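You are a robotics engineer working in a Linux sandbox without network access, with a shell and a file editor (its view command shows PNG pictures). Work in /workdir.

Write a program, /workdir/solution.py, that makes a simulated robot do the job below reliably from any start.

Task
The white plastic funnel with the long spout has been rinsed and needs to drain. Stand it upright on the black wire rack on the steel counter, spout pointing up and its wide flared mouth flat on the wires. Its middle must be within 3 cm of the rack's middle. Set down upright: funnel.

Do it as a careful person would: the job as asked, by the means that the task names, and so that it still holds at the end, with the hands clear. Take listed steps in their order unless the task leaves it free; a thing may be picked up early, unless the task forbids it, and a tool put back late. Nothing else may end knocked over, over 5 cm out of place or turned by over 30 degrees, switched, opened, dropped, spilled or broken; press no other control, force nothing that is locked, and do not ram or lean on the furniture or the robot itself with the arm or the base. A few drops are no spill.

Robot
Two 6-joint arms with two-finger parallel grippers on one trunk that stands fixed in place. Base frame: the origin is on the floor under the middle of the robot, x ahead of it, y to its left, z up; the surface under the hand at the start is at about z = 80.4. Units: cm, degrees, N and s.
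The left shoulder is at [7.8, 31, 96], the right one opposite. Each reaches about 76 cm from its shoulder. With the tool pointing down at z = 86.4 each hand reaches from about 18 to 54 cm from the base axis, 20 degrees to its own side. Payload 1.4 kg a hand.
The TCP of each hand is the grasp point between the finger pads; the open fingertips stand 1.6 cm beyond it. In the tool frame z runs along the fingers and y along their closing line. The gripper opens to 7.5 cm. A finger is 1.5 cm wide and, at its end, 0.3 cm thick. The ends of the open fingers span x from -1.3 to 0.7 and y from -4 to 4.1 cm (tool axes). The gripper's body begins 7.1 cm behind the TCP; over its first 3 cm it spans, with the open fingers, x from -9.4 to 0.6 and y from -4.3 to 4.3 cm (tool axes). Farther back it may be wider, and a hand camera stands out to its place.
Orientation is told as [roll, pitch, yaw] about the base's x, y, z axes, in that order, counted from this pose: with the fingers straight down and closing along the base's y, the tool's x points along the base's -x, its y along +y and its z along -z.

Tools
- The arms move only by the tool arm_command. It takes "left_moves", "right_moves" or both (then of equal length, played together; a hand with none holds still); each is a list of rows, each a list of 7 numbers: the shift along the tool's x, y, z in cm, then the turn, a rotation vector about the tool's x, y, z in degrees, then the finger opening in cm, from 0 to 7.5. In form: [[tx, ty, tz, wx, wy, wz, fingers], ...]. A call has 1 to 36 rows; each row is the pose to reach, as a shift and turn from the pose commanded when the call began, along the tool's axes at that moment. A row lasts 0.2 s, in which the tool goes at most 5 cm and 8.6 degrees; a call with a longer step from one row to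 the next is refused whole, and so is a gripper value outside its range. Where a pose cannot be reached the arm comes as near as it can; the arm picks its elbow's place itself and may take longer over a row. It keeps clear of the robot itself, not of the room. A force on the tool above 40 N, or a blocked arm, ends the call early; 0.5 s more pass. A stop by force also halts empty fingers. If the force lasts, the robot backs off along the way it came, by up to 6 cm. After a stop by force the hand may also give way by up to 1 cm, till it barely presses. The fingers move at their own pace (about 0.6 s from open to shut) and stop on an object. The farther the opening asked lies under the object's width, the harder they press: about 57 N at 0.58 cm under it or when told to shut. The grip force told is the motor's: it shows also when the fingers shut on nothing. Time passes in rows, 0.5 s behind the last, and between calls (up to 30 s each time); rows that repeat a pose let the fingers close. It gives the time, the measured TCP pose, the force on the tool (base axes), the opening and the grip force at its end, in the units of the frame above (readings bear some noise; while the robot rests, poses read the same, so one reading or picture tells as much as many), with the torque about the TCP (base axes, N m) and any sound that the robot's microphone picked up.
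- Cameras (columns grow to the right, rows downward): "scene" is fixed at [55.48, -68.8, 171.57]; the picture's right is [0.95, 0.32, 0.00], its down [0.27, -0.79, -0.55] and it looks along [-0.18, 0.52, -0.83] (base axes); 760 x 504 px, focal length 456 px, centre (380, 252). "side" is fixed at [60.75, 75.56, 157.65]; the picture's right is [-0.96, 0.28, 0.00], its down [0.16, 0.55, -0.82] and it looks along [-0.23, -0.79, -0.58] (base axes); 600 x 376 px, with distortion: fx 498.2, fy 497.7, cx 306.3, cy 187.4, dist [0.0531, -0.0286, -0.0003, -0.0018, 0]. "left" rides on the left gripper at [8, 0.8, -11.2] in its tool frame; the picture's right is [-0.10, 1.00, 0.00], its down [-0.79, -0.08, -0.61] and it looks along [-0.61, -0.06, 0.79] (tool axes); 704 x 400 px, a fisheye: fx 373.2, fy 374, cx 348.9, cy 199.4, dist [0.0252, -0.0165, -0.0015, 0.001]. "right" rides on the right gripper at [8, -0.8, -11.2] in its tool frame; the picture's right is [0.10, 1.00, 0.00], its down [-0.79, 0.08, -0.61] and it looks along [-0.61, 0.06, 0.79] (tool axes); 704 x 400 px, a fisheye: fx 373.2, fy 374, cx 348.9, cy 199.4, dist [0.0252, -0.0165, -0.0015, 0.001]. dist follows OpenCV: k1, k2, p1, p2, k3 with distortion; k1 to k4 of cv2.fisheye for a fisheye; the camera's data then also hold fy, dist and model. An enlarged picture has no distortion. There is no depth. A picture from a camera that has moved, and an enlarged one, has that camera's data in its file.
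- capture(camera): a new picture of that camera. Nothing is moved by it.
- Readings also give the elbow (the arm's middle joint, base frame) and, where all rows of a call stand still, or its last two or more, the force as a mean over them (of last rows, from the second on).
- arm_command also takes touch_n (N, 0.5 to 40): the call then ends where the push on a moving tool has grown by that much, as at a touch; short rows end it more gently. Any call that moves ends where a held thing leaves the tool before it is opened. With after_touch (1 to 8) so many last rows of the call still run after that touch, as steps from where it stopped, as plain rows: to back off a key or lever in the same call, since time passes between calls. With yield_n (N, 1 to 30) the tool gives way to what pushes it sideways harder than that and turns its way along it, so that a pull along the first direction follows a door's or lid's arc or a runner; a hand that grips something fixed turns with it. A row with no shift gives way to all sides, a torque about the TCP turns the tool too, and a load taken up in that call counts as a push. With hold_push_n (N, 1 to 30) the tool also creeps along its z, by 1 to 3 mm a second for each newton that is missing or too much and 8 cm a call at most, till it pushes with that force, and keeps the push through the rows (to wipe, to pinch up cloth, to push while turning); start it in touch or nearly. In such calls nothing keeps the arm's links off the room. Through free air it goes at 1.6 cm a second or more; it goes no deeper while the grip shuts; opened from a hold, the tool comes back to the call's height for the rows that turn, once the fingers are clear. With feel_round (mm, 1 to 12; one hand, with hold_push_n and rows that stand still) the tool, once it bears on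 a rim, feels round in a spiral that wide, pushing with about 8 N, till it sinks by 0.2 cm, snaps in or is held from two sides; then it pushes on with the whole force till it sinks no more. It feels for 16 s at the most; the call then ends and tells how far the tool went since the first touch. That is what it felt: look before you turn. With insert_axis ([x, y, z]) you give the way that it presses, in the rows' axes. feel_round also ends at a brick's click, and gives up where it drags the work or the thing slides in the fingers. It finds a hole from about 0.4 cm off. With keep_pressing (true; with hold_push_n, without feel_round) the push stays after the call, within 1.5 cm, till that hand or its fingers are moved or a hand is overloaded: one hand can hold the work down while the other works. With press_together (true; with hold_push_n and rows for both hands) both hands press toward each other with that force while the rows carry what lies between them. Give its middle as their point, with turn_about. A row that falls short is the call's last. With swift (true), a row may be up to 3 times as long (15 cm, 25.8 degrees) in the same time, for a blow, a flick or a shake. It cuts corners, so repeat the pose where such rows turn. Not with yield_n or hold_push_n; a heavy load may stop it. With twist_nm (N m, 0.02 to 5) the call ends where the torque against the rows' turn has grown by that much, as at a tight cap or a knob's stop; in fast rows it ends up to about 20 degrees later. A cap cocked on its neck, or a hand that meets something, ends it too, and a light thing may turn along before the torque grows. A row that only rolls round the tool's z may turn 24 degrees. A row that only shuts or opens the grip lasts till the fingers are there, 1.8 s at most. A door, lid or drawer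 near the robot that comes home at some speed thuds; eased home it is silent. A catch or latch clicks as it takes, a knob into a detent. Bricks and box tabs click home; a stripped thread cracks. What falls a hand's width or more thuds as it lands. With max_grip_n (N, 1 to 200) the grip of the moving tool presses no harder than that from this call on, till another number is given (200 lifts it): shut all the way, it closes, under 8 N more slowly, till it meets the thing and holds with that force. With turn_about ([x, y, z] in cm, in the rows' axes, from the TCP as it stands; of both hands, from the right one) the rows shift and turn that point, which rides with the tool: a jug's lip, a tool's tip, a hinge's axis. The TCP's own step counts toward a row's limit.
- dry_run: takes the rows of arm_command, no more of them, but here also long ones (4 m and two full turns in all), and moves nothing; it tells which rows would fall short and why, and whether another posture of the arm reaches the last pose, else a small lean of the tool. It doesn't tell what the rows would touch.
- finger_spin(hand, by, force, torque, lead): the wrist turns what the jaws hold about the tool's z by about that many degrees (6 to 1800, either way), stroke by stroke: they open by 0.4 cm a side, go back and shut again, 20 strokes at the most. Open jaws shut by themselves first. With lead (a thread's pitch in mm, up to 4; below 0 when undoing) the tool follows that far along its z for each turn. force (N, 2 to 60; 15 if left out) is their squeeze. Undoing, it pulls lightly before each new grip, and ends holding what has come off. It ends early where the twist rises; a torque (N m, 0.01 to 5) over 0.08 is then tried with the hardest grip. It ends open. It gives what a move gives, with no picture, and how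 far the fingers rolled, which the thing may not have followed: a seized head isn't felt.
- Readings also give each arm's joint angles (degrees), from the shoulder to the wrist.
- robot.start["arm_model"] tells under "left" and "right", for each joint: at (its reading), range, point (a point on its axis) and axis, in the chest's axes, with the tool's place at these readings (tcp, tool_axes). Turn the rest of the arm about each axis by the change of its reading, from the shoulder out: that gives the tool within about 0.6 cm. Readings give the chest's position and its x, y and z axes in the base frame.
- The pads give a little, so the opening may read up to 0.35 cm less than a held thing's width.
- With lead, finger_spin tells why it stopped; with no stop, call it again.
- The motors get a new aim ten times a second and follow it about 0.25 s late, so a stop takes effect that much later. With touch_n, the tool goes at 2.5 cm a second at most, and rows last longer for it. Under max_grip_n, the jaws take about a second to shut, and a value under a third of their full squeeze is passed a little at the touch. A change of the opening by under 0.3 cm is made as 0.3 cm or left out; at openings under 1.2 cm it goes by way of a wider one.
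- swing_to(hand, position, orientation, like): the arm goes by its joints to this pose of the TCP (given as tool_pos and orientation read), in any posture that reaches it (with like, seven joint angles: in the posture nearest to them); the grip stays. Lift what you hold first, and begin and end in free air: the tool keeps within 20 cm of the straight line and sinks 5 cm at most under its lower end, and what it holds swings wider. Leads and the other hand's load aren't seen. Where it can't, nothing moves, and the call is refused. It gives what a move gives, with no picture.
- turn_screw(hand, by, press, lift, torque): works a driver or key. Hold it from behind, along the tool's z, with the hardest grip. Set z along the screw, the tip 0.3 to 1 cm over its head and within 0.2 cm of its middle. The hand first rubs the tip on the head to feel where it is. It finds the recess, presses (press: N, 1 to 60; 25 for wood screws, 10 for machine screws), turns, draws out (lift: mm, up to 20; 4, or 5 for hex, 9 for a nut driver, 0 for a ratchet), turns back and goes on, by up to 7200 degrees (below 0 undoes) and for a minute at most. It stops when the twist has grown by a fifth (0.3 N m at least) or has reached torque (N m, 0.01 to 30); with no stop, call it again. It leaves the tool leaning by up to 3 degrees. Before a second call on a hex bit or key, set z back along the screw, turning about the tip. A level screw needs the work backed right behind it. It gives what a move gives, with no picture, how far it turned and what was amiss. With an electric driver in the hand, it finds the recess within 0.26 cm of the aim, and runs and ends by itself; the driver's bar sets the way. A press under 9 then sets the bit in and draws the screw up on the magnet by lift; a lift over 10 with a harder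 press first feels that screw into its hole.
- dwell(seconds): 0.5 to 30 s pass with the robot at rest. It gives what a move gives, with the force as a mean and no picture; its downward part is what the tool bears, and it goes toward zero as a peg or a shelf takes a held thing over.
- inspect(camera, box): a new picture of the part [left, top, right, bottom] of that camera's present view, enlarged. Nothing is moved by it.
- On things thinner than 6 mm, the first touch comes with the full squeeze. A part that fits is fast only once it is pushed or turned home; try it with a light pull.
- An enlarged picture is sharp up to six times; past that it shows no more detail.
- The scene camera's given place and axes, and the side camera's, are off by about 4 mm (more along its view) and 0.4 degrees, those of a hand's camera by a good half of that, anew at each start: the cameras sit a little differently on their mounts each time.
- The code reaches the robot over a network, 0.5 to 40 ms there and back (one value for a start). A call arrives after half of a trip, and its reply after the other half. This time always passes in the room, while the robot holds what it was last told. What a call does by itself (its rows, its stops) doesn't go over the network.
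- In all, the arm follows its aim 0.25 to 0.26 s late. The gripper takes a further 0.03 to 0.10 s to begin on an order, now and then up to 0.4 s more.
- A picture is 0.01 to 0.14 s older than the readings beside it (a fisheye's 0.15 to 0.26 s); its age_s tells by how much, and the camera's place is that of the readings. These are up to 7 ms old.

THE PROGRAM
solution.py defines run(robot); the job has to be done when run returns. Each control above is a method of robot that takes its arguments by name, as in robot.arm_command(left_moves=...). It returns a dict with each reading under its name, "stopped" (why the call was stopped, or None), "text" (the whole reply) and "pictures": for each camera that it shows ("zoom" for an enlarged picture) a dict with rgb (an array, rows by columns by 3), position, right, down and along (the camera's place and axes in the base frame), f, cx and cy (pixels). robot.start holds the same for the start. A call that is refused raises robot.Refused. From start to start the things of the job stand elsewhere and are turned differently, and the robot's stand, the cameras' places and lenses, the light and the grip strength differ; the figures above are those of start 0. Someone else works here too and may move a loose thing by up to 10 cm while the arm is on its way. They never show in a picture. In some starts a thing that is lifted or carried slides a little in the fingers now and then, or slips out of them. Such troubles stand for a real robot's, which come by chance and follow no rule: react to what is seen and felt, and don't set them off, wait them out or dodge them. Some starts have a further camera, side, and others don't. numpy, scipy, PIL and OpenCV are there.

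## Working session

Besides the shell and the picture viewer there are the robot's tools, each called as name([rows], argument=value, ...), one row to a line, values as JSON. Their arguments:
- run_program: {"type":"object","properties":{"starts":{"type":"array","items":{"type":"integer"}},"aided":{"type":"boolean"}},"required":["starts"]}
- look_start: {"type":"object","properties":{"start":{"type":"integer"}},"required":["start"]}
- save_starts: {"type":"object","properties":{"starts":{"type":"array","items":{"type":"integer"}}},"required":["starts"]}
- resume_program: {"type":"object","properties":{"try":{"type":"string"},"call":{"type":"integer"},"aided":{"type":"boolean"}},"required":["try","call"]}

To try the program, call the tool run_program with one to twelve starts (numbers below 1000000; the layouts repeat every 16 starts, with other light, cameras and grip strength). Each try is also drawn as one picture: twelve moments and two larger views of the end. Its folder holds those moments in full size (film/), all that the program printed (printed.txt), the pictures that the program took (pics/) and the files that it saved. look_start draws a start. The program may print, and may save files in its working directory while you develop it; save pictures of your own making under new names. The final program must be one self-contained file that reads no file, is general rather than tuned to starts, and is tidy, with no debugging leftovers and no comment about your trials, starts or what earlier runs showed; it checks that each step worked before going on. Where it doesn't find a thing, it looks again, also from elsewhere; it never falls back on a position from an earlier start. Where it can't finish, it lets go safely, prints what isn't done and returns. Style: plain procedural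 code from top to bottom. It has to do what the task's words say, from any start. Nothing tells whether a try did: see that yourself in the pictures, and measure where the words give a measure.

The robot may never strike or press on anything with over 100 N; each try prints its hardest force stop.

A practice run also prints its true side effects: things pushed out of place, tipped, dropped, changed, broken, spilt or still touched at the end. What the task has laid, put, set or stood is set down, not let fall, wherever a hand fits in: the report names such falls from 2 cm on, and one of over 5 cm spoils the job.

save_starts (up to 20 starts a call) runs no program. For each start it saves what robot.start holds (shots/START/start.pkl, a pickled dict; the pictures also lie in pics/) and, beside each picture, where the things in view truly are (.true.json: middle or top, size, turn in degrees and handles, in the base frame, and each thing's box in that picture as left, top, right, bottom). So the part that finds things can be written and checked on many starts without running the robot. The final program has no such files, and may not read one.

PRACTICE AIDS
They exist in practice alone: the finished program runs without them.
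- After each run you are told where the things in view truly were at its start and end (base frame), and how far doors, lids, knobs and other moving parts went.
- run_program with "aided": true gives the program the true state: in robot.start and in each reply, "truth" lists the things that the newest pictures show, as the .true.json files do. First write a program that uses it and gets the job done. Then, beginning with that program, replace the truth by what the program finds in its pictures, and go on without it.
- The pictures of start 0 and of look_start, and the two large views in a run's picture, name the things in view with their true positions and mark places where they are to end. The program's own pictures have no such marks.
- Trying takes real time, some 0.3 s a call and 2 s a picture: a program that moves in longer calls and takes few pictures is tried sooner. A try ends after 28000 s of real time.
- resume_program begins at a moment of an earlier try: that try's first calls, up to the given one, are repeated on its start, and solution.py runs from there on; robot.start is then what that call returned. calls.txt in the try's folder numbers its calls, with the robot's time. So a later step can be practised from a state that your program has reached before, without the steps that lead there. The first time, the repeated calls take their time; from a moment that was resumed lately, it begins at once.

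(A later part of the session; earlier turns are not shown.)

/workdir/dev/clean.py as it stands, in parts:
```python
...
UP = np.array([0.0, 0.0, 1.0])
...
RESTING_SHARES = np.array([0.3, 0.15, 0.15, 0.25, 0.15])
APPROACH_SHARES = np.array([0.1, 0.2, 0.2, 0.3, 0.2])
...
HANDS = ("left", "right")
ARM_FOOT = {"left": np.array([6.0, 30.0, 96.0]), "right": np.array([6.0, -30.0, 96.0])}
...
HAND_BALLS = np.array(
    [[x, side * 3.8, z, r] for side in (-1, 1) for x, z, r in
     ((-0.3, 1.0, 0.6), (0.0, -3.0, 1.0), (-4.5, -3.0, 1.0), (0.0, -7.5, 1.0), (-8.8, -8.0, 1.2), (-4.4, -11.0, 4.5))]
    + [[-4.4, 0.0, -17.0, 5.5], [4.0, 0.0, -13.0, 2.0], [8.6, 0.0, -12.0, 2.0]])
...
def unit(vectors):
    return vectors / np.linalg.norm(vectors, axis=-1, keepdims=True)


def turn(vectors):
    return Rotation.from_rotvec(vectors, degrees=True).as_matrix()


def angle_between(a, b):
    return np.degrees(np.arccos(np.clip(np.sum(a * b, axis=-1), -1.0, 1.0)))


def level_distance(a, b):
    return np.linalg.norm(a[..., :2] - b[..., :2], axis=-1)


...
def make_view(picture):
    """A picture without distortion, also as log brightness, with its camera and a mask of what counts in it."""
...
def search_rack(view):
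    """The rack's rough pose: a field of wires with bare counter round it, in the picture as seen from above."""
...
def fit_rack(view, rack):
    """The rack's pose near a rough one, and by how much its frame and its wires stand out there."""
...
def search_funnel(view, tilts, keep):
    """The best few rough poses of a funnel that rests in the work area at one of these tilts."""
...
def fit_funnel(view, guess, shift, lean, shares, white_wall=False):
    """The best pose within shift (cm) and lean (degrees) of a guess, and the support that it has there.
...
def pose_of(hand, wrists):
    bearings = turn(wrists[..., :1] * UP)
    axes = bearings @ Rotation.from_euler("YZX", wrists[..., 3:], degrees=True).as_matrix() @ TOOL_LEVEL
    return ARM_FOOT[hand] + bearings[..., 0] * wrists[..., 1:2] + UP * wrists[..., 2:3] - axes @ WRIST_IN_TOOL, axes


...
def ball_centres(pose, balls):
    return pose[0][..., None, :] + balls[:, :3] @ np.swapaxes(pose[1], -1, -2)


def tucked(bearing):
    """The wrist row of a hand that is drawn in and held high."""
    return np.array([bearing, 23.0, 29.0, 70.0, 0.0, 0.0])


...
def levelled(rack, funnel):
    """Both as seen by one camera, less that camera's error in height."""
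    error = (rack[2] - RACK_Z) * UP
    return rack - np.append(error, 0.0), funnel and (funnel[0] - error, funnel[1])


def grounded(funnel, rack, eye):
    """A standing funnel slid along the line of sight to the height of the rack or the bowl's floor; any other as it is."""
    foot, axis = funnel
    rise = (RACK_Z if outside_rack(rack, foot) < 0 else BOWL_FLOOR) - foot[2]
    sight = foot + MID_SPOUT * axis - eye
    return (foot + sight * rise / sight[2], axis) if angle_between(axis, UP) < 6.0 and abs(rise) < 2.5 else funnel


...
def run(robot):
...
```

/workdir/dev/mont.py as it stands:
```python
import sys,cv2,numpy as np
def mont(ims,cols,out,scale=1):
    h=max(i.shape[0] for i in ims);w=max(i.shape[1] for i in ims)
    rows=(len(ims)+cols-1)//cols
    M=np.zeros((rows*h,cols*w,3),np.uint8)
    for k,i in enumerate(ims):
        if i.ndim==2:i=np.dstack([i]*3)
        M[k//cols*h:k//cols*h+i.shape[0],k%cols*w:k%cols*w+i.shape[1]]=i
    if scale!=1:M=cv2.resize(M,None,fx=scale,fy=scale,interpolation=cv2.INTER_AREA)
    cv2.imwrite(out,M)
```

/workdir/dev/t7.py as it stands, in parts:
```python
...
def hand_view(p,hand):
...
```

View /workdir/runs/034_start320/pics/006_scene.png

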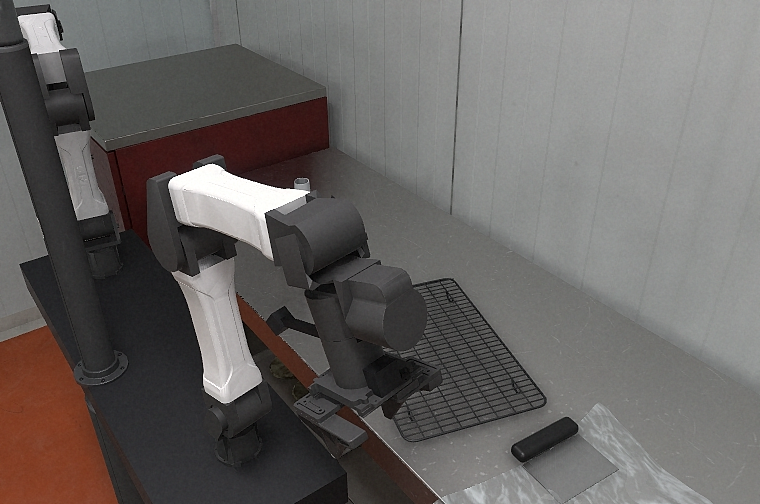

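```bash
cd /workdir && ls runs/034_start325/pics | grep right.png; ls runs/035_start325/film; python - <<'E'
from PIL import Image
import glob
fs=[f for f in sorted(glob.glob('runs/034_start325/pics/*_right.png')) if '000' not in f]
W=Image.new('RGB',(1408,800))
for i,f in enumerate(fs[:4]): W.paste(Image.open(f),((i%2)*704,(i//2)*400))
W.save('dev/z.png')
E
```

```text
000_right.png
047_right.png
049_right.png
066_right.png
068_right.png
00_0s.png
01_8s.png
02_15s.png
03_22s.png
04_27s.png
05_35s.png
06_46s.png
07_56s.png
08_62s.png
09_69s.png
10_74s.png
11_76s.png
```

View /workdir/dev/z.png

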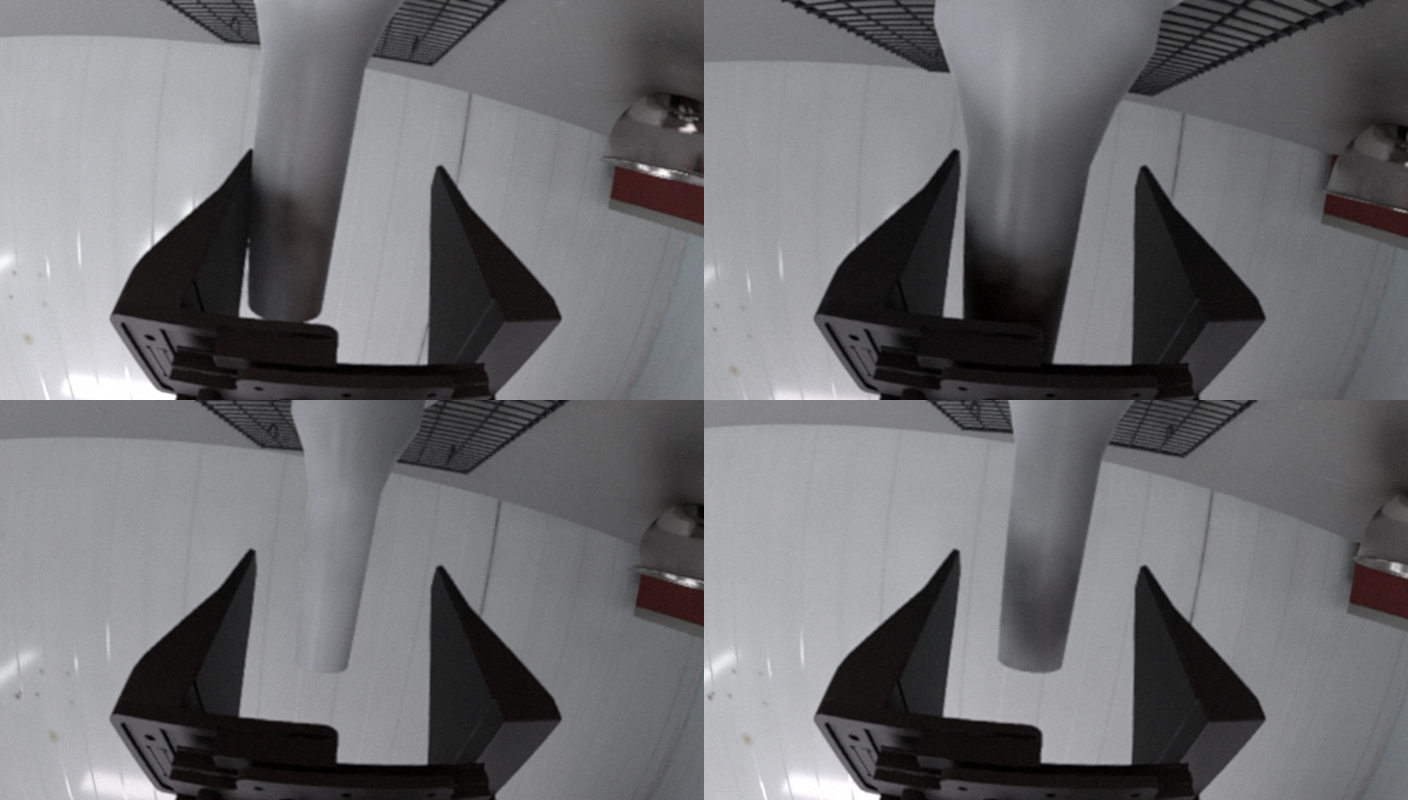

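View /workdir/runs/035_start325/film.png

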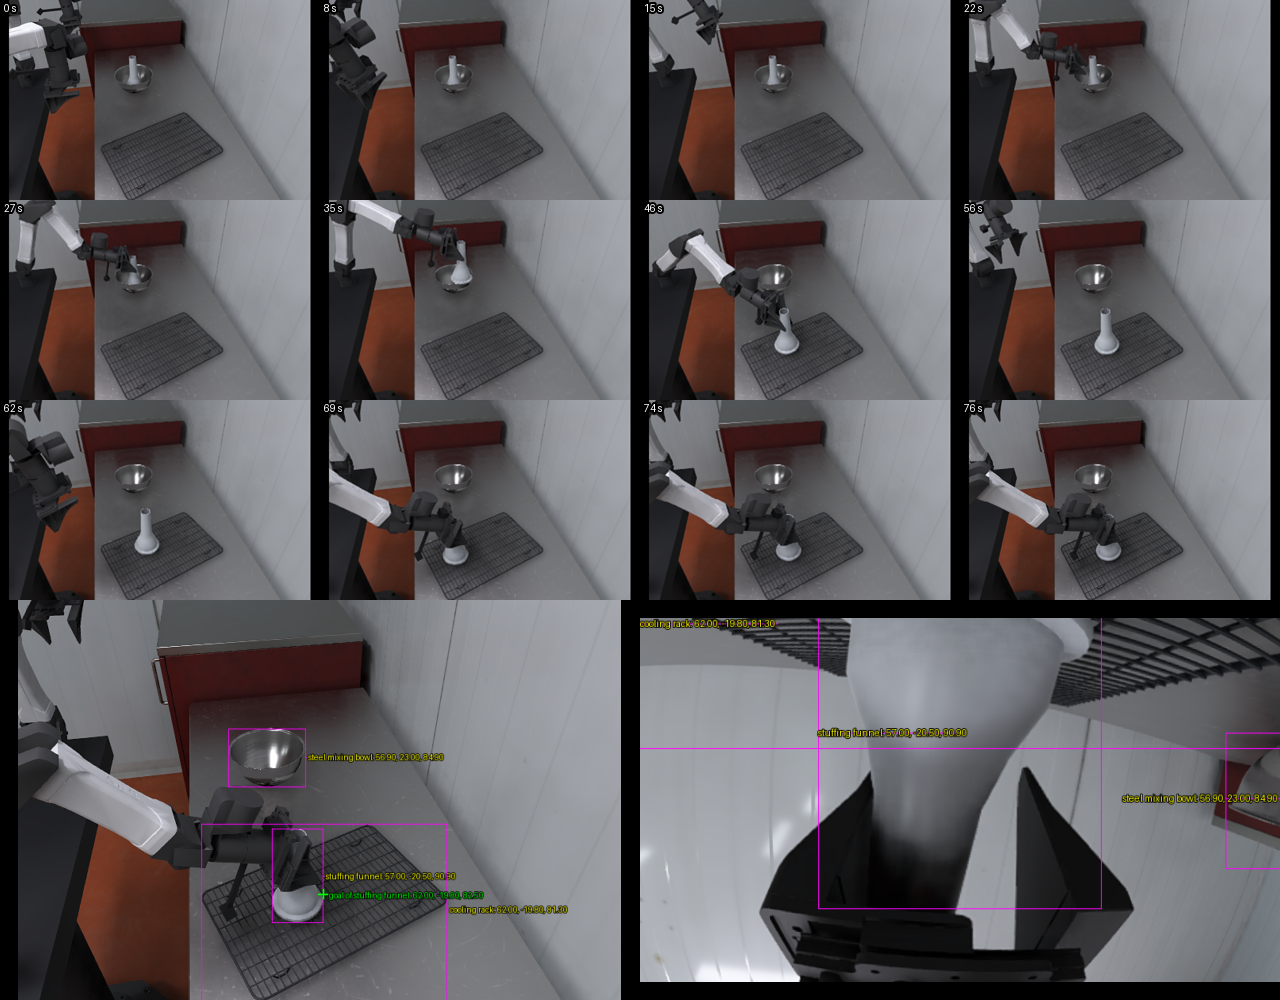

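```bash
cd /workdir && cat > dev/t15.py <<'E'
import glob,pickle,json,sys,numpy as np
sys.path.insert(0,'dev'); 
exec(open('dev/clean.py').read())
np.set_printoptions(precision=1,suppress=True,linewidth=200)
s=pickle.load(open('shots/0/start.pkl','rb'))
for h in HANDS: print(h,[ (j['at'],j['range']) for j in s['arm_model'][h]['joints']] if 'joints' in s['arm_model'][h] else s['arm_model'][h])
def arm_balls(hand,b):
    w=tucked(b); pos,axes=pose_of(hand,w); out=turn(b*UP)[:,0]; F=ARM_FOOT[hand]
    elbow=F+[0,0,26]+out*(-2.5); wrist=F+out*23+29*UP
    pts=[np.append(p,4.5) for p in np.linspace(F-10*UP,elbow,10)]+[np.append(p,4.5) for p in np.linspace(elbow+4*UP,wrist+5*UP-3*out,8)]
    return np.vstack([pts,np.column_stack([ball_centres((pos,axes),HAND_BALLS),HAND_BALLS[:,3]])])
def gap(eye,p,balls):
    d=unit(p-eye); t=np.clip((balls[:,:3]-eye)@d,0,np.linalg.norm(p-eye))
    return np.min(np.linalg.norm(balls[:,:3]-eye-t[:,None]*d,axis=1)-balls[:,3])
rows=[]
files=glob.glob('shots/*/start.pkl')
for f in files:
    s=pickle.load(open(f,'rb')); d=f.rsplit('/',1)[0]
    T={}
    for j in glob.glob(d+'/**/*.true.json',recursive=True):
        x=json.load(open(j)); x=x if isinstance(x,list) else x.get('things',x)
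        for t in x: T[t['name']]=t
    if 'stuffing funnel' not in T or 'cooling rack' not in T: print('skip',d); continue
    eye=np.array(s['pictures']['scene']['position']); fu=np.array(T['stuffing funnel']['centre']); ra=np.array(T['cooling rack']['centre'])
    hand='left' if eye[1]>0 else 'right'; sg=1 if hand=='left' else -1
    pts=[fu+[0,0,z] for z in (-7,0,8)]+[ra+[0,0,z] for z in (1,9,17)]
    g=[min(gap(eye,p,arm_balls(hand,sg*b)) for p in pts) for b in (80,100,120,140,160)]
    rows.append((g[0],d,eye,'side' in s['pictures'],np.array(g)))
rows.sort(key=lambda r:r[0])
print(len(rows),'with side',sum(r[3] for r in rows))
for r in rows[:16]: print(r[1:])
print(json.load(open('runs/034_start320/pics/006_scene.json'))['position'])
E
python dev/t15.py
```

```text
left {'at': [-28.58, 5.74, 0.0, 89.02, 84.94, 90.49, -28.44], 'range': [[-148.0, 173.0], [-88.0, 118.0], [0.0, 0.0], [2.0, 175.0], [-88.0, 88.0], [2.0, 178.0], [-118.0, 118.0]], 'point': [[6.0, 30.0, -4.09], [7.76, 30.95, 0.0], [7.76, 30.95, 0.0], [10.08, 32.22, 26.27], [31.95, 44.14, 30.21], [35.46, 46.05, 22.84], [31.99, 44.19, 19.28]], 'axis': [[0.0, 0.0, -1.0], [-0.4784, 0.8781, 0.0], [0.0, 0.0, 0.0], [-0.4784, 0.8781, 0.0], [-0.4784, 0.8781, 0.0], [0.8781, 0.4784, 0.0053], [-0.0006, -0.01, 1.0]], 'slides': [False, False, False, False, False, False, False], 'tcp': [27.6, 44.31, 6.18], 'tool_axes': [[-1.0, -0.0025, -0.0006], [-0.0025, 0.9999, 0.01], [0.0006, 0.01, -1.0]]}
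right {'at': [24.94, 5.65, 0.0, 88.67, 85.44, 89.95, 24.79], 'range': [[-148.0, 173.0], [-88.0, 118.0], [0.0, 0.0], [2.0, 175.0], [-88.0, 88.0], [2.0, 178.0], [-118.0, 118.0]], 'point': [[6.0, -30.0, -4.09], [7.81, -29.15, 0.0], [7.81, -29.15, 0.0], [10.17, -28.06, 26.27], [32.73, -17.57, 30.41], [36.34, -15.89, 23.03], [32.77, -17.55, 19.48]], 'axis': [[0.0, 0.0, 1.0], [-0.4216, 0.9068, 0.0], [0.0, 0.0, 0.0], [-0.4216, 0.9068, 0.0], [-0.4216, 0.9068, 0.0], [-0.9068, -0.4216, -0.0044], [0.0036, 0.0026, -1.0]], 'slides': [False, False, False, False, False, False, False], 'tcp': [28.42, -17.53, 6.37], 'tool_axes': [[-1.0, -0.0026, -0.0036], [-0.0027, 1.0, 0.0026], [0.0036, 0.0026, -1.0]]}
92 with side 92
('shots/231', array([   6.6, -105.4,  167.3]), True, array([ 9.6, 16.5, 18.2, 17.4, 16.7]))
('shots/6', array([  4.6, -64.9, 161.8]), True, array([10.5, 16.4, 18.5, 17.7, 17. ]))
('shots/228', array([ 20.9, -85.1, 145.6]), True, array([13.2, 21.2, 25.8, 25. , 24.4]))
('shots/220', array([ -9.2,  68.9, 196.5]), True, array([13.9, 15.9, 15.5, 15.2, 15.2]))
('shots/229', array([  6.1,  52.6, 171.1]), True, array([14.5, 18.6, 18.6, 18.1, 17.8]))
('shots/230', array([  6.6,  57. , 164.7]), True, array([14.5, 16.8, 16.1, 15.6, 15.2]))
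('shots/253', array([ -4.3,  77.5, 196. ]), True, array([15. , 16. , 15.2, 14.6, 14.1]))
('shots/16', array([  2.5, -69. , 207.8]), True, array([15.4, 20.7, 20.1, 19.7, 19.7]))
('shots/4', array([ 15.6,  63.1, 165.1]), True, array([15.5, 21.4, 21.6, 21. , 20.5]))
('shots/13', array([ 15.1, -45. , 164.1]), True, array([17.2, 18.7, 18. , 17.3, 16.8]))
('shots/206', array([  7.2, -47.7, 179.8]), True, array([18.1, 22.1, 22.4, 22. , 21.8]))
('shots/251', array([-14.3, 107.2, 218.3]), True, array([18.4, 22.8, 22. , 21.4, 21. ]))
('shots/7', array([ -3.7, -62.7, 204.1]), True, array([19.1, 19.6, 19.1, 19. , 19. ]))
('shots/239', array([ -0.4,  78.1, 198.2]), True, array([19.6, 25.8, 26.9, 26.2, 25.8]))
('shots/215', array([ 18.1, -95.4, 186.3]), True, array([20.2, 23.4, 22.6, 21.9, 21.4]))
('shots/235', array([ 16.7,  58.8, 169.9]), True, array([20.9, 24.9, 24.1, 23.5, 23.1]))
[-19.74, -99.99, 165.68]
```

```bash
cd /workdir && ls runs/034_start325/pics | tr '\n' ' ' | sed 's/[0-9_a-z]*.json //g'; echo; cat runs/034_start325/pics/047_right.json | head -c 900; echo; cat dev/t13.py | head -60
```

```text
000_left.png 000_right.png 000_scene.png 000_side.png 006_scene.png 007_zoom.png 008_zoom.png 009_zoom.png 013_left.png 015_left.png 026_scene.png 027_zoom.png 028_zoom.png 040_scene.png 041_zoom.png 042_zoom.png 043_zoom.png 047_right.png 049_right.png 059_scene.png 060_zoom.png 061_zoom.png 062_zoom.png 066_right.png 068_right.png 076_scene.png 077_zoom.png 078_zoom.png 090_scene.png 091_zoom.png 092_zoom.png 093_zoom.png 
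{"position": [36.42, -22.68, 93.4], "right": [-0.2903, 0.9523, -0.0944], "down": [-0.2871, 0.0074, 0.9579], "along": [0.9129, 0.3052, 0.2712], "f": 373.2, "cx": 348.9, "cy": 199.4, "fy": 374.0, "dist": [0.0252, -0.0165, -0.0015, 0.001], "model": "fisheye", "age_s": 0.201}
import sys,pickle,glob,time,os
sys.path.insert(0,'dev')
from clean import *
from t7 import hand_view
from multiprocessing import Pool
np.set_printoptions(precision=2,suppress=True,linewidth=200)
cv2.setNumThreads(1)
SH=np.array([0.1,0.2,0.2,0.3,0.2])
def work(case):
    k,name,f=case
    v=hand_view(f['pic'],f['camera']);ref=f['result'][0];rng=np.random.default_rng(k);out=[]
    off=rng.normal(0,1,3)*[1.2,1.2,0]+[0,0,rng.uniform(-5,3)]
    ax=f['guess'][1];g=(ref[0]+11*(ref[1]-ax)+off,ax)
    side=unit(np.array(f['pic']['right'])*[1,1,0])
    for reach,lean in ((4,9),(5,11)):
        fun,q=fit_funnel(v,g,reach,lean,SH,True)
        d=fun[0]+11*fun[1]-ref[0]-11*ref[1]
        sure=q[4]>0.4 and q@SH>0.52 and level_distance(fun[0]+10.5*(fun[1]-ax),g[0])<3.2
        g2=(g[0]+side*rng.choice([-1,1])*rng.uniform(6,10),ax)
        f2,q2=fit_funnel(v,g2,reach,lean,SH,True)
        false=q2[4]>0.4 and q2@SH>0.52 and level_distance(f2[0]+10.5*(f2[1]-ax),g2[0])<3.2
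        out.append((np.linalg.norm(d),sure,false,q2[4],q2@SH))
    return name,off,out
if __name__=='__main__':
  cases=[(f"{run[5:]} {f['pic']['n']}",f) for pat in sys.argv[1:] for run in sorted(glob.glob('runs/'+pat)) for f in pickle.load(open(run+'/fits.pkl','rb')) if f['camera'] in HANDS and f['args'][0]==4 and f['result'][1][4]>0.45]
  out=Pool(2).map(work,[(k,*c) for k,c in enumerate(cases*2)])
  A=np.array([o[2] for o in out]);print(len(A))
  for j in range(2):
    a=A[:,j];ok=a[:,0]<2;print('good&sure',(ok&(a[:,1]>0)).sum(),'good&unsure',(ok&(a[:,1]==0)).sum(),'bad&sure',(~ok&(a[:,1]>0)).sum(),'bad&unsure',(~ok&(a[:,1]==0)).sum(),'false',a[:,2].sum(),np.sort(a[:,4])[-5:])
  for o in out:
    if max(x[0] for x in o[2])>2 or any(x[2] for x in o[2]): print(o[0],o[1],np.array(o[2]).ravel())
```

```bash
cd /workdir && cat >> dev/t15.py <<'E'
print('---')
for eye in ([-19.74,-99.99,165.68],[-25,-90,165],[-10,-110,150],[-20,-70,170],[-20,100,165],[-25,80,160]):
    eye=np.array(eye); hand='left' if eye[1]>0 else 'right'; sg=1 if hand=='left' else -1
    for nm,pts in (('bowl',[np.array([47,18,z]) for z in (83,90,98)]),('rack',[np.array([47,-26,z]) for z in (82,90,99)])):
        print(eye,nm,np.array([min(gap(eye,p,arm_balls(hand,sg*b)) for p in pts) for b in (60,80,100,110,120,140)]))
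E=np.array([r[2] for r in rows]); print(np.sort(E[:,0])[:12])
E
python dev/t15.py | sed -n '/---/,$p'
cat > dev/t16.py <<'E'
import sys,json,glob
sys.path.insert(0,'dev')
from clean import *
from PIL import Image
from t7 import hand_view
np.set_printoptions(precision=2,suppress=True,linewidth=200)
def pic(f):
    p=json.load(open(f+'.json')); p['rgb']=np.array(Image.open(f+'.png').convert('RGB')); return p
d='runs/034_start325/pics/'
v=make_view(pic(d+'040_scene')); rough=search_rack(v); rack,_=fit_rack(make_view(pic(d+'041_zoom')),rough)
foot,axis=search_funnel(v,[0],2)[0]; fun,q=fit_funnel(make_view(pic(d+'042_zoom')),(foot,axis),2.0,14.0,RESTING_SHARES)
rack,fun=levelled(rack,fun); fun=grounded(fun,rack,v['eye']); print('before',fun,q)
v=make_view(pic(d+'059_scene')); foot,axis=search_funnel(v,[0],2)[0]; f2,q=fit_funnel(make_view(pic(d+'061_zoom')),(foot,axis),2.0,14.0,RESTING_SHARES); print('after',f2,q)
foot,axis=fun; shift,doubt=UP*1.0,4.0
for n in ('047','049'):
    hv=hand_view(pic(d+n+'_right'),'right')
    seen,q=fit_funnel(hv,(foot+shift,axis),doubt,9.0,APPROACH_SHARES,white_wall=True)
    spot=seen[0]+10.5*(seen[1]-axis); print(n,'moved',spot-foot-shift,'level',level_distance(spot,foot),'lean',angle_between(seen[1],axis),q,q@APPROACH_SHARES, 'eye',hv['eye'])
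    shift,doubt=spot-foot,2.0
E
python dev/t16.py
```

```text
---
[ -19.7 -100.   165.7] bowl [-4.  -3.8  1.2  4.6  7.6  6.7]
[ -19.7 -100.   165.7] rack [-1.   1.2  7.2 11.1 15.2 23. ]
[-25 -90 165] bowl [-3.4 -3.6 -2.1  0.1  2.4  2.3]
[-25 -90 165] rack [-3.6 -3.4  2.8  6.5 10.5 18.7]
[ -10 -110  150] bowl [-4.9 -3.2  4.3  8.4 12.7 12.5]
[ -10 -110  150] rack [ 2.   6.9 13.6 17.4 21.6 26.7]
[-20 -70 170] bowl [0.7 1.4 1.5 1.2 0.8 0.2]
[-20 -70 170] rack [-2.6 -3.6  2.1  5.2  8.3 13.8]
[-20 100 165] bowl [-3.5 -1.6  5.4  9.3 13.4 19.3]
[-20 100 165] rack [-3.2 -4.   0.   3.2  5.4  4.5]
[-25  80 160] bowl [-0.9 -4.  -1.3  2.2  5.9 13.1]
[-25  80 160] rack [-2.7 -3.4 -3.9 -3.6 -2.4 -2.7]
[-14.3  -9.2  -4.3  -3.7  -0.4   2.5   4.6   6.1   6.6   6.6   7.2   9.2]
before (array([ 56.82, -16.47,  82.2 ]), array([0.  , 0.01, 1.  ])) [0.91 0.95 0.99 0.95 0.95]
after (array([ 56.97, -19.87,  81.65]), array([0.  , 0.01, 1.  ])) [0.91 0.93 0.98 0.94 0.93]
047 moved [ 0.1  -2.56 -1.46] level 2.563221539907223 lean 5.008577663949622 [0.   0.61 0.61 0.74 0.61] 0.588545130856417 eye [ 36.42 -22.68  93.4 ]
049 moved [ 0.22  0.16 -0.67] level 2.4237328180888142 lean 8.79267799937959 [0.07 0.67 0.65 0.67 0.65] 0.6049923004685687 eye [ 39.98 -23.69  90.05]
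```

```bash
cd /workdir && cat > dev/t17.py <<'E'
import glob,re,numpy as np
np.set_printoptions(precision=2,suppress=True,linewidth=200)
first,second=[],[]
for f in sorted(glob.glob('runs/01[679]_*/log.txt')+glob.glob('runs/02[367]_*/log.txt')):
    seq=[]
    for l in open(f):
        m=re.search(r'fit \d+ (left|right) moved.*\[([^\[]*)\] (\S+)$',l.strip())
        if m and 'moved' in l: seq.append((float(m.group(3)),float(m.group(2).split()[-1])))
        if 'SURVEY' in l: seq=[]
        if 'PICK_UP' in l:
            if 'True' in l and len(seq)==2: first.append(seq[0]); second.append(seq[1])
            else: print(f[5:18],'failed',seq)
            seq=[]
for a in (first,second):
    a=np.array(a); print(len(a),'total',np.sort(a[:,0])); print('weakest',np.sort(a[:,1]))
E
python dev/t17.py; cat dev/t7.py | head -30
```

```text
016_start54/l failed [(0.22, 0.15)]
017_start6/lo failed [(0.14, 0.13)]
019_start117/ failed [(0.36, 0.25)]
023_start122/ failed [(0.19, 0.1)]
023_start123/ failed [(0.52, 0.33)]
023_start124/ failed [(0.49, 0.34)]
023_start124/ failed [(0.29, 0.14), (0.2, 0.2)]
023_start124/ failed [(0.33, 0.13)]
023_start125/ failed [(0.39, 0.38)]
027_start309/ failed [(0.69, 0.73)]
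56 total [0.46 0.56 0.56 0.6  0.6  0.6  0.62 0.62 0.63 0.63 0.63 0.64 0.64 0.64 0.64 0.65 0.65 0.65 0.65 0.67 0.67 0.68 0.69 0.69 0.72 0.72 0.72 0.72 0.73 0.73 0.73 0.73 0.73 0.73 0.75 0.76 0.76 0.76 0.77
 0.77 0.78 0.78 0.78 0.79 0.81 0.82 0.82 0.82 0.83 0.83 0.84 0.84 0.85 0.87 0.95 0.96]
weakest [0.4  0.41 0.46 0.48 0.51 0.51 0.52 0.53 0.53 0.54 0.56 0.57 0.59 0.59 0.6  0.6  0.6  0.61 0.62 0.65 0.66 0.66 0.68 0.71 0.71 0.71 0.71 0.72 0.72 0.73 0.74 0.74 0.74 0.74 0.77 0.77 0.77 0.77 0.78
 0.79 0.8  0.81 0.81 0.82 0.82 0.82 0.82 0.83 0.83 0.84 0.87 0.87 0.9  0.93 0.95 0.96]
56 total [0.63 0.64 0.67 0.68 0.76 0.76 0.76 0.76 0.77 0.77 0.78 0.78 0.79 0.79 0.79 0.8  0.8  0.81 0.82 0.82 0.83 0.84 0.84 0.85 0.86 0.86 0.86 0.86 0.86 0.87 0.87 0.87 0.87 0.87 0.88 0.88 0.88 0.89 0.89
 0.89 0.9  0.9  0.9  0.9  0.9  0.9  0.9  0.9  0.9  0.9  0.91 0.91 0.92 0.93 0.93 0.94]
weakest [0.63 0.64 0.68 0.7  0.72 0.72 0.73 0.75 0.76 0.76 0.79 0.79 0.8  0.8  0.81 0.81 0.82 0.83 0.84 0.86 0.86 0.88 0.88 0.88 0.88 0.89 0.9  0.9  0.9  0.91 0.91 0.91 0.91 0.91 0.92 0.92 0.92 0.93 0.94
 0.95 0.96 0.96 0.96 0.96 0.96 0.96 0.97 0.97 0.97 0.98 0.98 0.98 0.98 0.98 0.98 0.99]
import sys,pickle,glob,time
sys.path.insert(0,'dev')
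from clean import *
from t4 import draw
from mont import mont
from multiprocessing import Pool
np.set_printoptions(precision=2,suppress=True,linewidth=200)
cv2.setNumThreads(1)
def hand_view(p,hand):
    v=make_view(p);sg=1 if hand=='left' else -1
    C=np.array([[-0.1*sg,1,0],[-0.79,-0.08*sg,-0.61],[-0.61,-0.06*sg,0.79]])
    axes=Rotation.align_vectors(np.array([p['right'],p['down'],p['along']]),C)[0].as_matrix()
    pos=v['eye']-axes@[7.94,0.78*sg,-11.22]
    g=np.vstack([FINGER_OUTLINE, FINGER_OUTLINE[::-1] * [1, -1, 1]])
    cv2.fillPoly(v["clear"], [project(v, pos + g @ axes.T).astype(np.int32)], 0)
    v['camera']=hand
    return v
def work(case):
    name,p,g,reach,hand=case;tint=float(sys.argv[1]);sh=np.array([0.1,0.2,0.2,0.3,0.2])
    v=hand_view(p,hand);t=time.time()
    fun,q=fit_funnel(v,g,reach,9,sh,tint)
    s=f'{name} {fun[0]+11*fun[1]-g[0]-11*g[1]} {angle_between(fun[1],g[1]):.0f} {q[:4]} weakest {q[4]:.2f} {q@sh:.2f} {time.time()-t:.1f}s'
    for sg in(-1,1):
        _,q2=fit_funnel(v,(g[0]+sg*(reach+4.5)*np.array(p['right']),g[1]),reach,9,sh,tint); s+=f' | false {q2[4]:.2f} {q2@sh:.2f}'
    # spout painted out: as if moved away
    v['rgb']*=0.6+0.4*v['clear'][...,None]
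    im=draw(v,fun)[:,190:520].copy();cv2.putText(im,name,(5,20),0,.6,(0,255,255),2)
    return s,im
if __name__=='__main__':
  cases=[]
```

```bash
cd /workdir && cat > dev/t18.py <<'E'
import sys,pickle,glob,time,os
sys.path.insert(0,'dev')
from clean import *
from t7 import hand_view
from multiprocessing import Pool
np.set_printoptions(precision=2,suppress=True,linewidth=200)
cv2.setNumThreads(1)
SH=APPROACH_SHARES
def judge(v,g):
    fwd=unit((g[0]-v['eye'])*[1,1,0])
    fun,q=fit_funnel(v,g,4.0,9.0,SH,True)
    lev=level_distance(fun[0]+10.5*(fun[1]-g[1]),g[0])
    q2=fit_funnel(v,(g[0]-6.5*fwd,g[1]),4.0,9.0,SH,True)[1]
    return [q@SH,q[4],lev,q2@SH],fun
def work(case):
    k,name,f=case
    v=hand_view(f['pic'],f['camera']);ref=f['result'][0];rng=np.random.default_rng(k)
    ax=f['guess'][1]; fwd=unit((ref[0]-v['eye'])*[1,1,0])
    out=[[0,0,0]+judge(v,f['guess'])[0]]
    for ang in (rng.uniform(-45,45),rng.uniform(-45,45),rng.uniform(45,315)):
        d=rng.uniform(4,10); g=(ref[0]+11*(ref[1]-ax)+d*turn(ang*UP)@fwd+rng.normal(0,1)*UP,ax)
        r,fun=judge(v,g); err=np.linalg.norm(fun[0]+11*fun[1]-ref[0]-11*ref[1])
        out.append([ang,d,err]+r)
    return out
if __name__=='__main__':
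  cases=[(f"{run[5:]} {f['pic']['n']}",f) for pat in sys.argv[1:] for run in sorted(glob.glob('runs/'+pat)) for f in pickle.load(open(run+'/fits.pkl','rb')) if f['camera'] in HANDS and f['args'][0]==4 and f['result'][1][4]>0.45]
  A=np.array(Pool(2).map(work,[(k,*c) for k,c in enumerate(cases)])); np.save('dev/t18.npy',A)
  sure=(A[...,3]>0.52)&(A[...,4]>0.4)&(A[...,5]<3.2); new=sure&(A[...,3]>A[...,6])
  print(len(A),'unmoved sure',sure[:,0].sum(),new[:,0].sum())
  bad=A[...,2]>2
  print('nearer: false',(sure&bad)[:,1:3].sum(),(new&bad)[:,1:3].sum(),'other: false',(sure&bad)[:,3].sum(),(new&bad)[:,3].sum())
  print(A[sure&bad]); print(A[:,0][sure[:,0]&~new[:,0]])
E
time python dev/t18.py '017*' '019*' '026*'
```

```text
40 unmoved sure 40 40
nearer: false 46 6 other: false 2 2
[[ 12.33   4.1    4.02   0.65   0.62   1.16   0.63]
 [-20.72   9.48   8.66   0.52   0.49   2.99   0.63]
 [-21.45   4.55   4.81   0.59   0.55   1.37   0.73]
 [-18.14   8.37   8.22   0.58   0.52   2.06   0.72]
 [ 39.88   4.49   4.02   0.69   0.59   2.81   0.59]
 [  1.02   6.26   5.75   0.65   0.54   0.88   0.67]
 [ 27.45   5.71   5.28   0.74   0.58   2.29   0.82]
 [ 27.71   6.3    6.23   0.75   0.57   2.62   0.82]
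 [  3.43   6.25   5.96   0.63   0.57   1.02   0.75]
 [-14.11   7.8    7.37   0.6    0.5    1.33   0.75]
 [ 11.26   5.35   5.66   0.58   0.56   1.23   0.68]
 [-19.19   9.49   9.27   0.56   0.52   2.87   0.73]
 [-26.31   4.82   5.15   0.66   0.68   1.73   0.76]
 [-33.43   4.17   3.8    0.61   0.55   2.07   0.67]
 [ -0.06   9.57   9.69   0.54   0.45   0.58   0.69]
 [207.4    4.78   2.83   0.67   0.65   2.54   0.31]
 [ 32.83   5.57   5.69   0.79   0.81   2.57   0.71]
 [ 17.35   4.27   2.28   0.6    0.53   2.16   0.62]
 [ 28.42   4.88   2.35   0.59   0.53   2.95   0.62]
 [ -9.06   4.5    5.07   0.65   0.67   0.41   0.77]
 [ 19.57   7.38   7.87   0.63   0.46   2.23   0.78]
 [ -7.17   4.36   4.82   0.7    0.67   0.35   0.8 ]
 [-19.79   7.14   6.7    0.76   0.73   2.88   0.82]
 [ -3.5    4.43   4.94   0.76   0.74   0.83   0.81]
 [ 25.3    4.53   4.84   0.76   0.75   2.24   0.83]
 [  9.53   9.88   9.23   0.76   0.73   2.02   0.84]
 [ 17.45   4.68   5.03   0.63   0.6    1.46   0.74]
 [ 12.73   9.12   8.66   0.59   0.61   2.33   0.73]
 [-15.28   7.04   6.72   0.73   0.67   3.01   0.82]
 [ -8.53   7.42   7.29   0.73   0.67   2.41   0.82]
 [ -0.76   8.28   7.92   0.65   0.57   1.8    0.74]
 [ 17.8    5.94   7.19   0.68   0.62   1.5    0.75]
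 [  0.57   4.12   4.47   0.7    0.67   0.04   0.62]
 [-23.78   7.56   6.85   0.7    0.67   2.25   0.83]
 [ -6.38   9.21   8.74   0.66   0.65   0.76   0.81]
 [-38.91   4.24   2.27   0.83   0.86   2.78   0.83]
 [-30.58   5.94   5.41   0.67   0.64   2.62   0.78]
 [  6.5    9.83  10.12   0.64   0.6    1.9    0.66]
 [ -5.07   5.53   4.97   0.77   0.79   1.72   0.85]
 [  6.16   6.15   6.13   0.76   0.76   0.66   0.85]
 [ -9.16   7.07   6.97   0.66   0.58   1.78   0.64]
 [ 18.37   8.22   8.04   0.77   0.79   1.87   0.76]
 [ 14.55   6.7    5.12   0.74   0.78   1.92   0.77]
 [ 63.63   4.39   4.62   0.57   0.48   0.16   0.45]
 [ -1.28   7.81   7.65   0.54   0.43   1.29   0.84]
 [-22.52   4.24   3.88   0.68   0.69   1.42   0.84]
 [  0.15   5.84   5.46   0.65   0.57   0.64   0.73]
 [  3.54   8.75   7.87   0.57   0.5    1.43   0.67]]
[]
real	2m49.582s
user	5m11.235s
sys	0m18.129s
```

```bash
cd /workdir && python - <<'E'
import numpy as np
np.set_printoptions(precision=2,suppress=True,linewidth=200)
A=np.load('dev/t18.npy')
sure=(A[...,3]>0.52)&(A[...,4]>0.4)&(A[...,5]<3.2); bad=A[...,2]>2
m=A[...,3]-A[...,6]
print('unmoved margins',np.sort(m[:,0]))
print('false margins',np.sort(m[sure&bad]))
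for t in (0,0.03,0.05,0.08,0.1,0.12,0.15): print(t,(m[:,0]>t).sum(),(sure&bad&(m>t)).sum())
E
```

```text
unmoved margins [0.09 0.11 0.11 0.13 0.17 0.19 0.2  0.2  0.2  0.21 0.22 0.22 0.22 0.24 0.24 0.24 0.24 0.25 0.26 0.26 0.27 0.27 0.3  0.3  0.31 0.31 0.31 0.32 0.33 0.34 0.34 0.35 0.38 0.38 0.4  0.42 0.44 0.47 0.5
 0.59]
false margins [-0.3  -0.17 -0.16 -0.15 -0.15 -0.15 -0.15 -0.14 -0.14 -0.14 -0.13 -0.13 -0.12 -0.11 -0.11 -0.11 -0.1  -0.1  -0.09 -0.09 -0.09 -0.09 -0.09 -0.09 -0.08 -0.08 -0.08 -0.08 -0.07 -0.07 -0.06 -0.06 -0.05
 -0.05 -0.03 -0.03 -0.02 -0.02 -0.02 -0.01  0.01  0.01  0.02  0.08  0.09  0.1   0.12  0.36]
0 40 8
0.03 40 5
0.05 40 5
0.08 40 4
0.1 39 2
0.12 37 2
0.15 36 1
```

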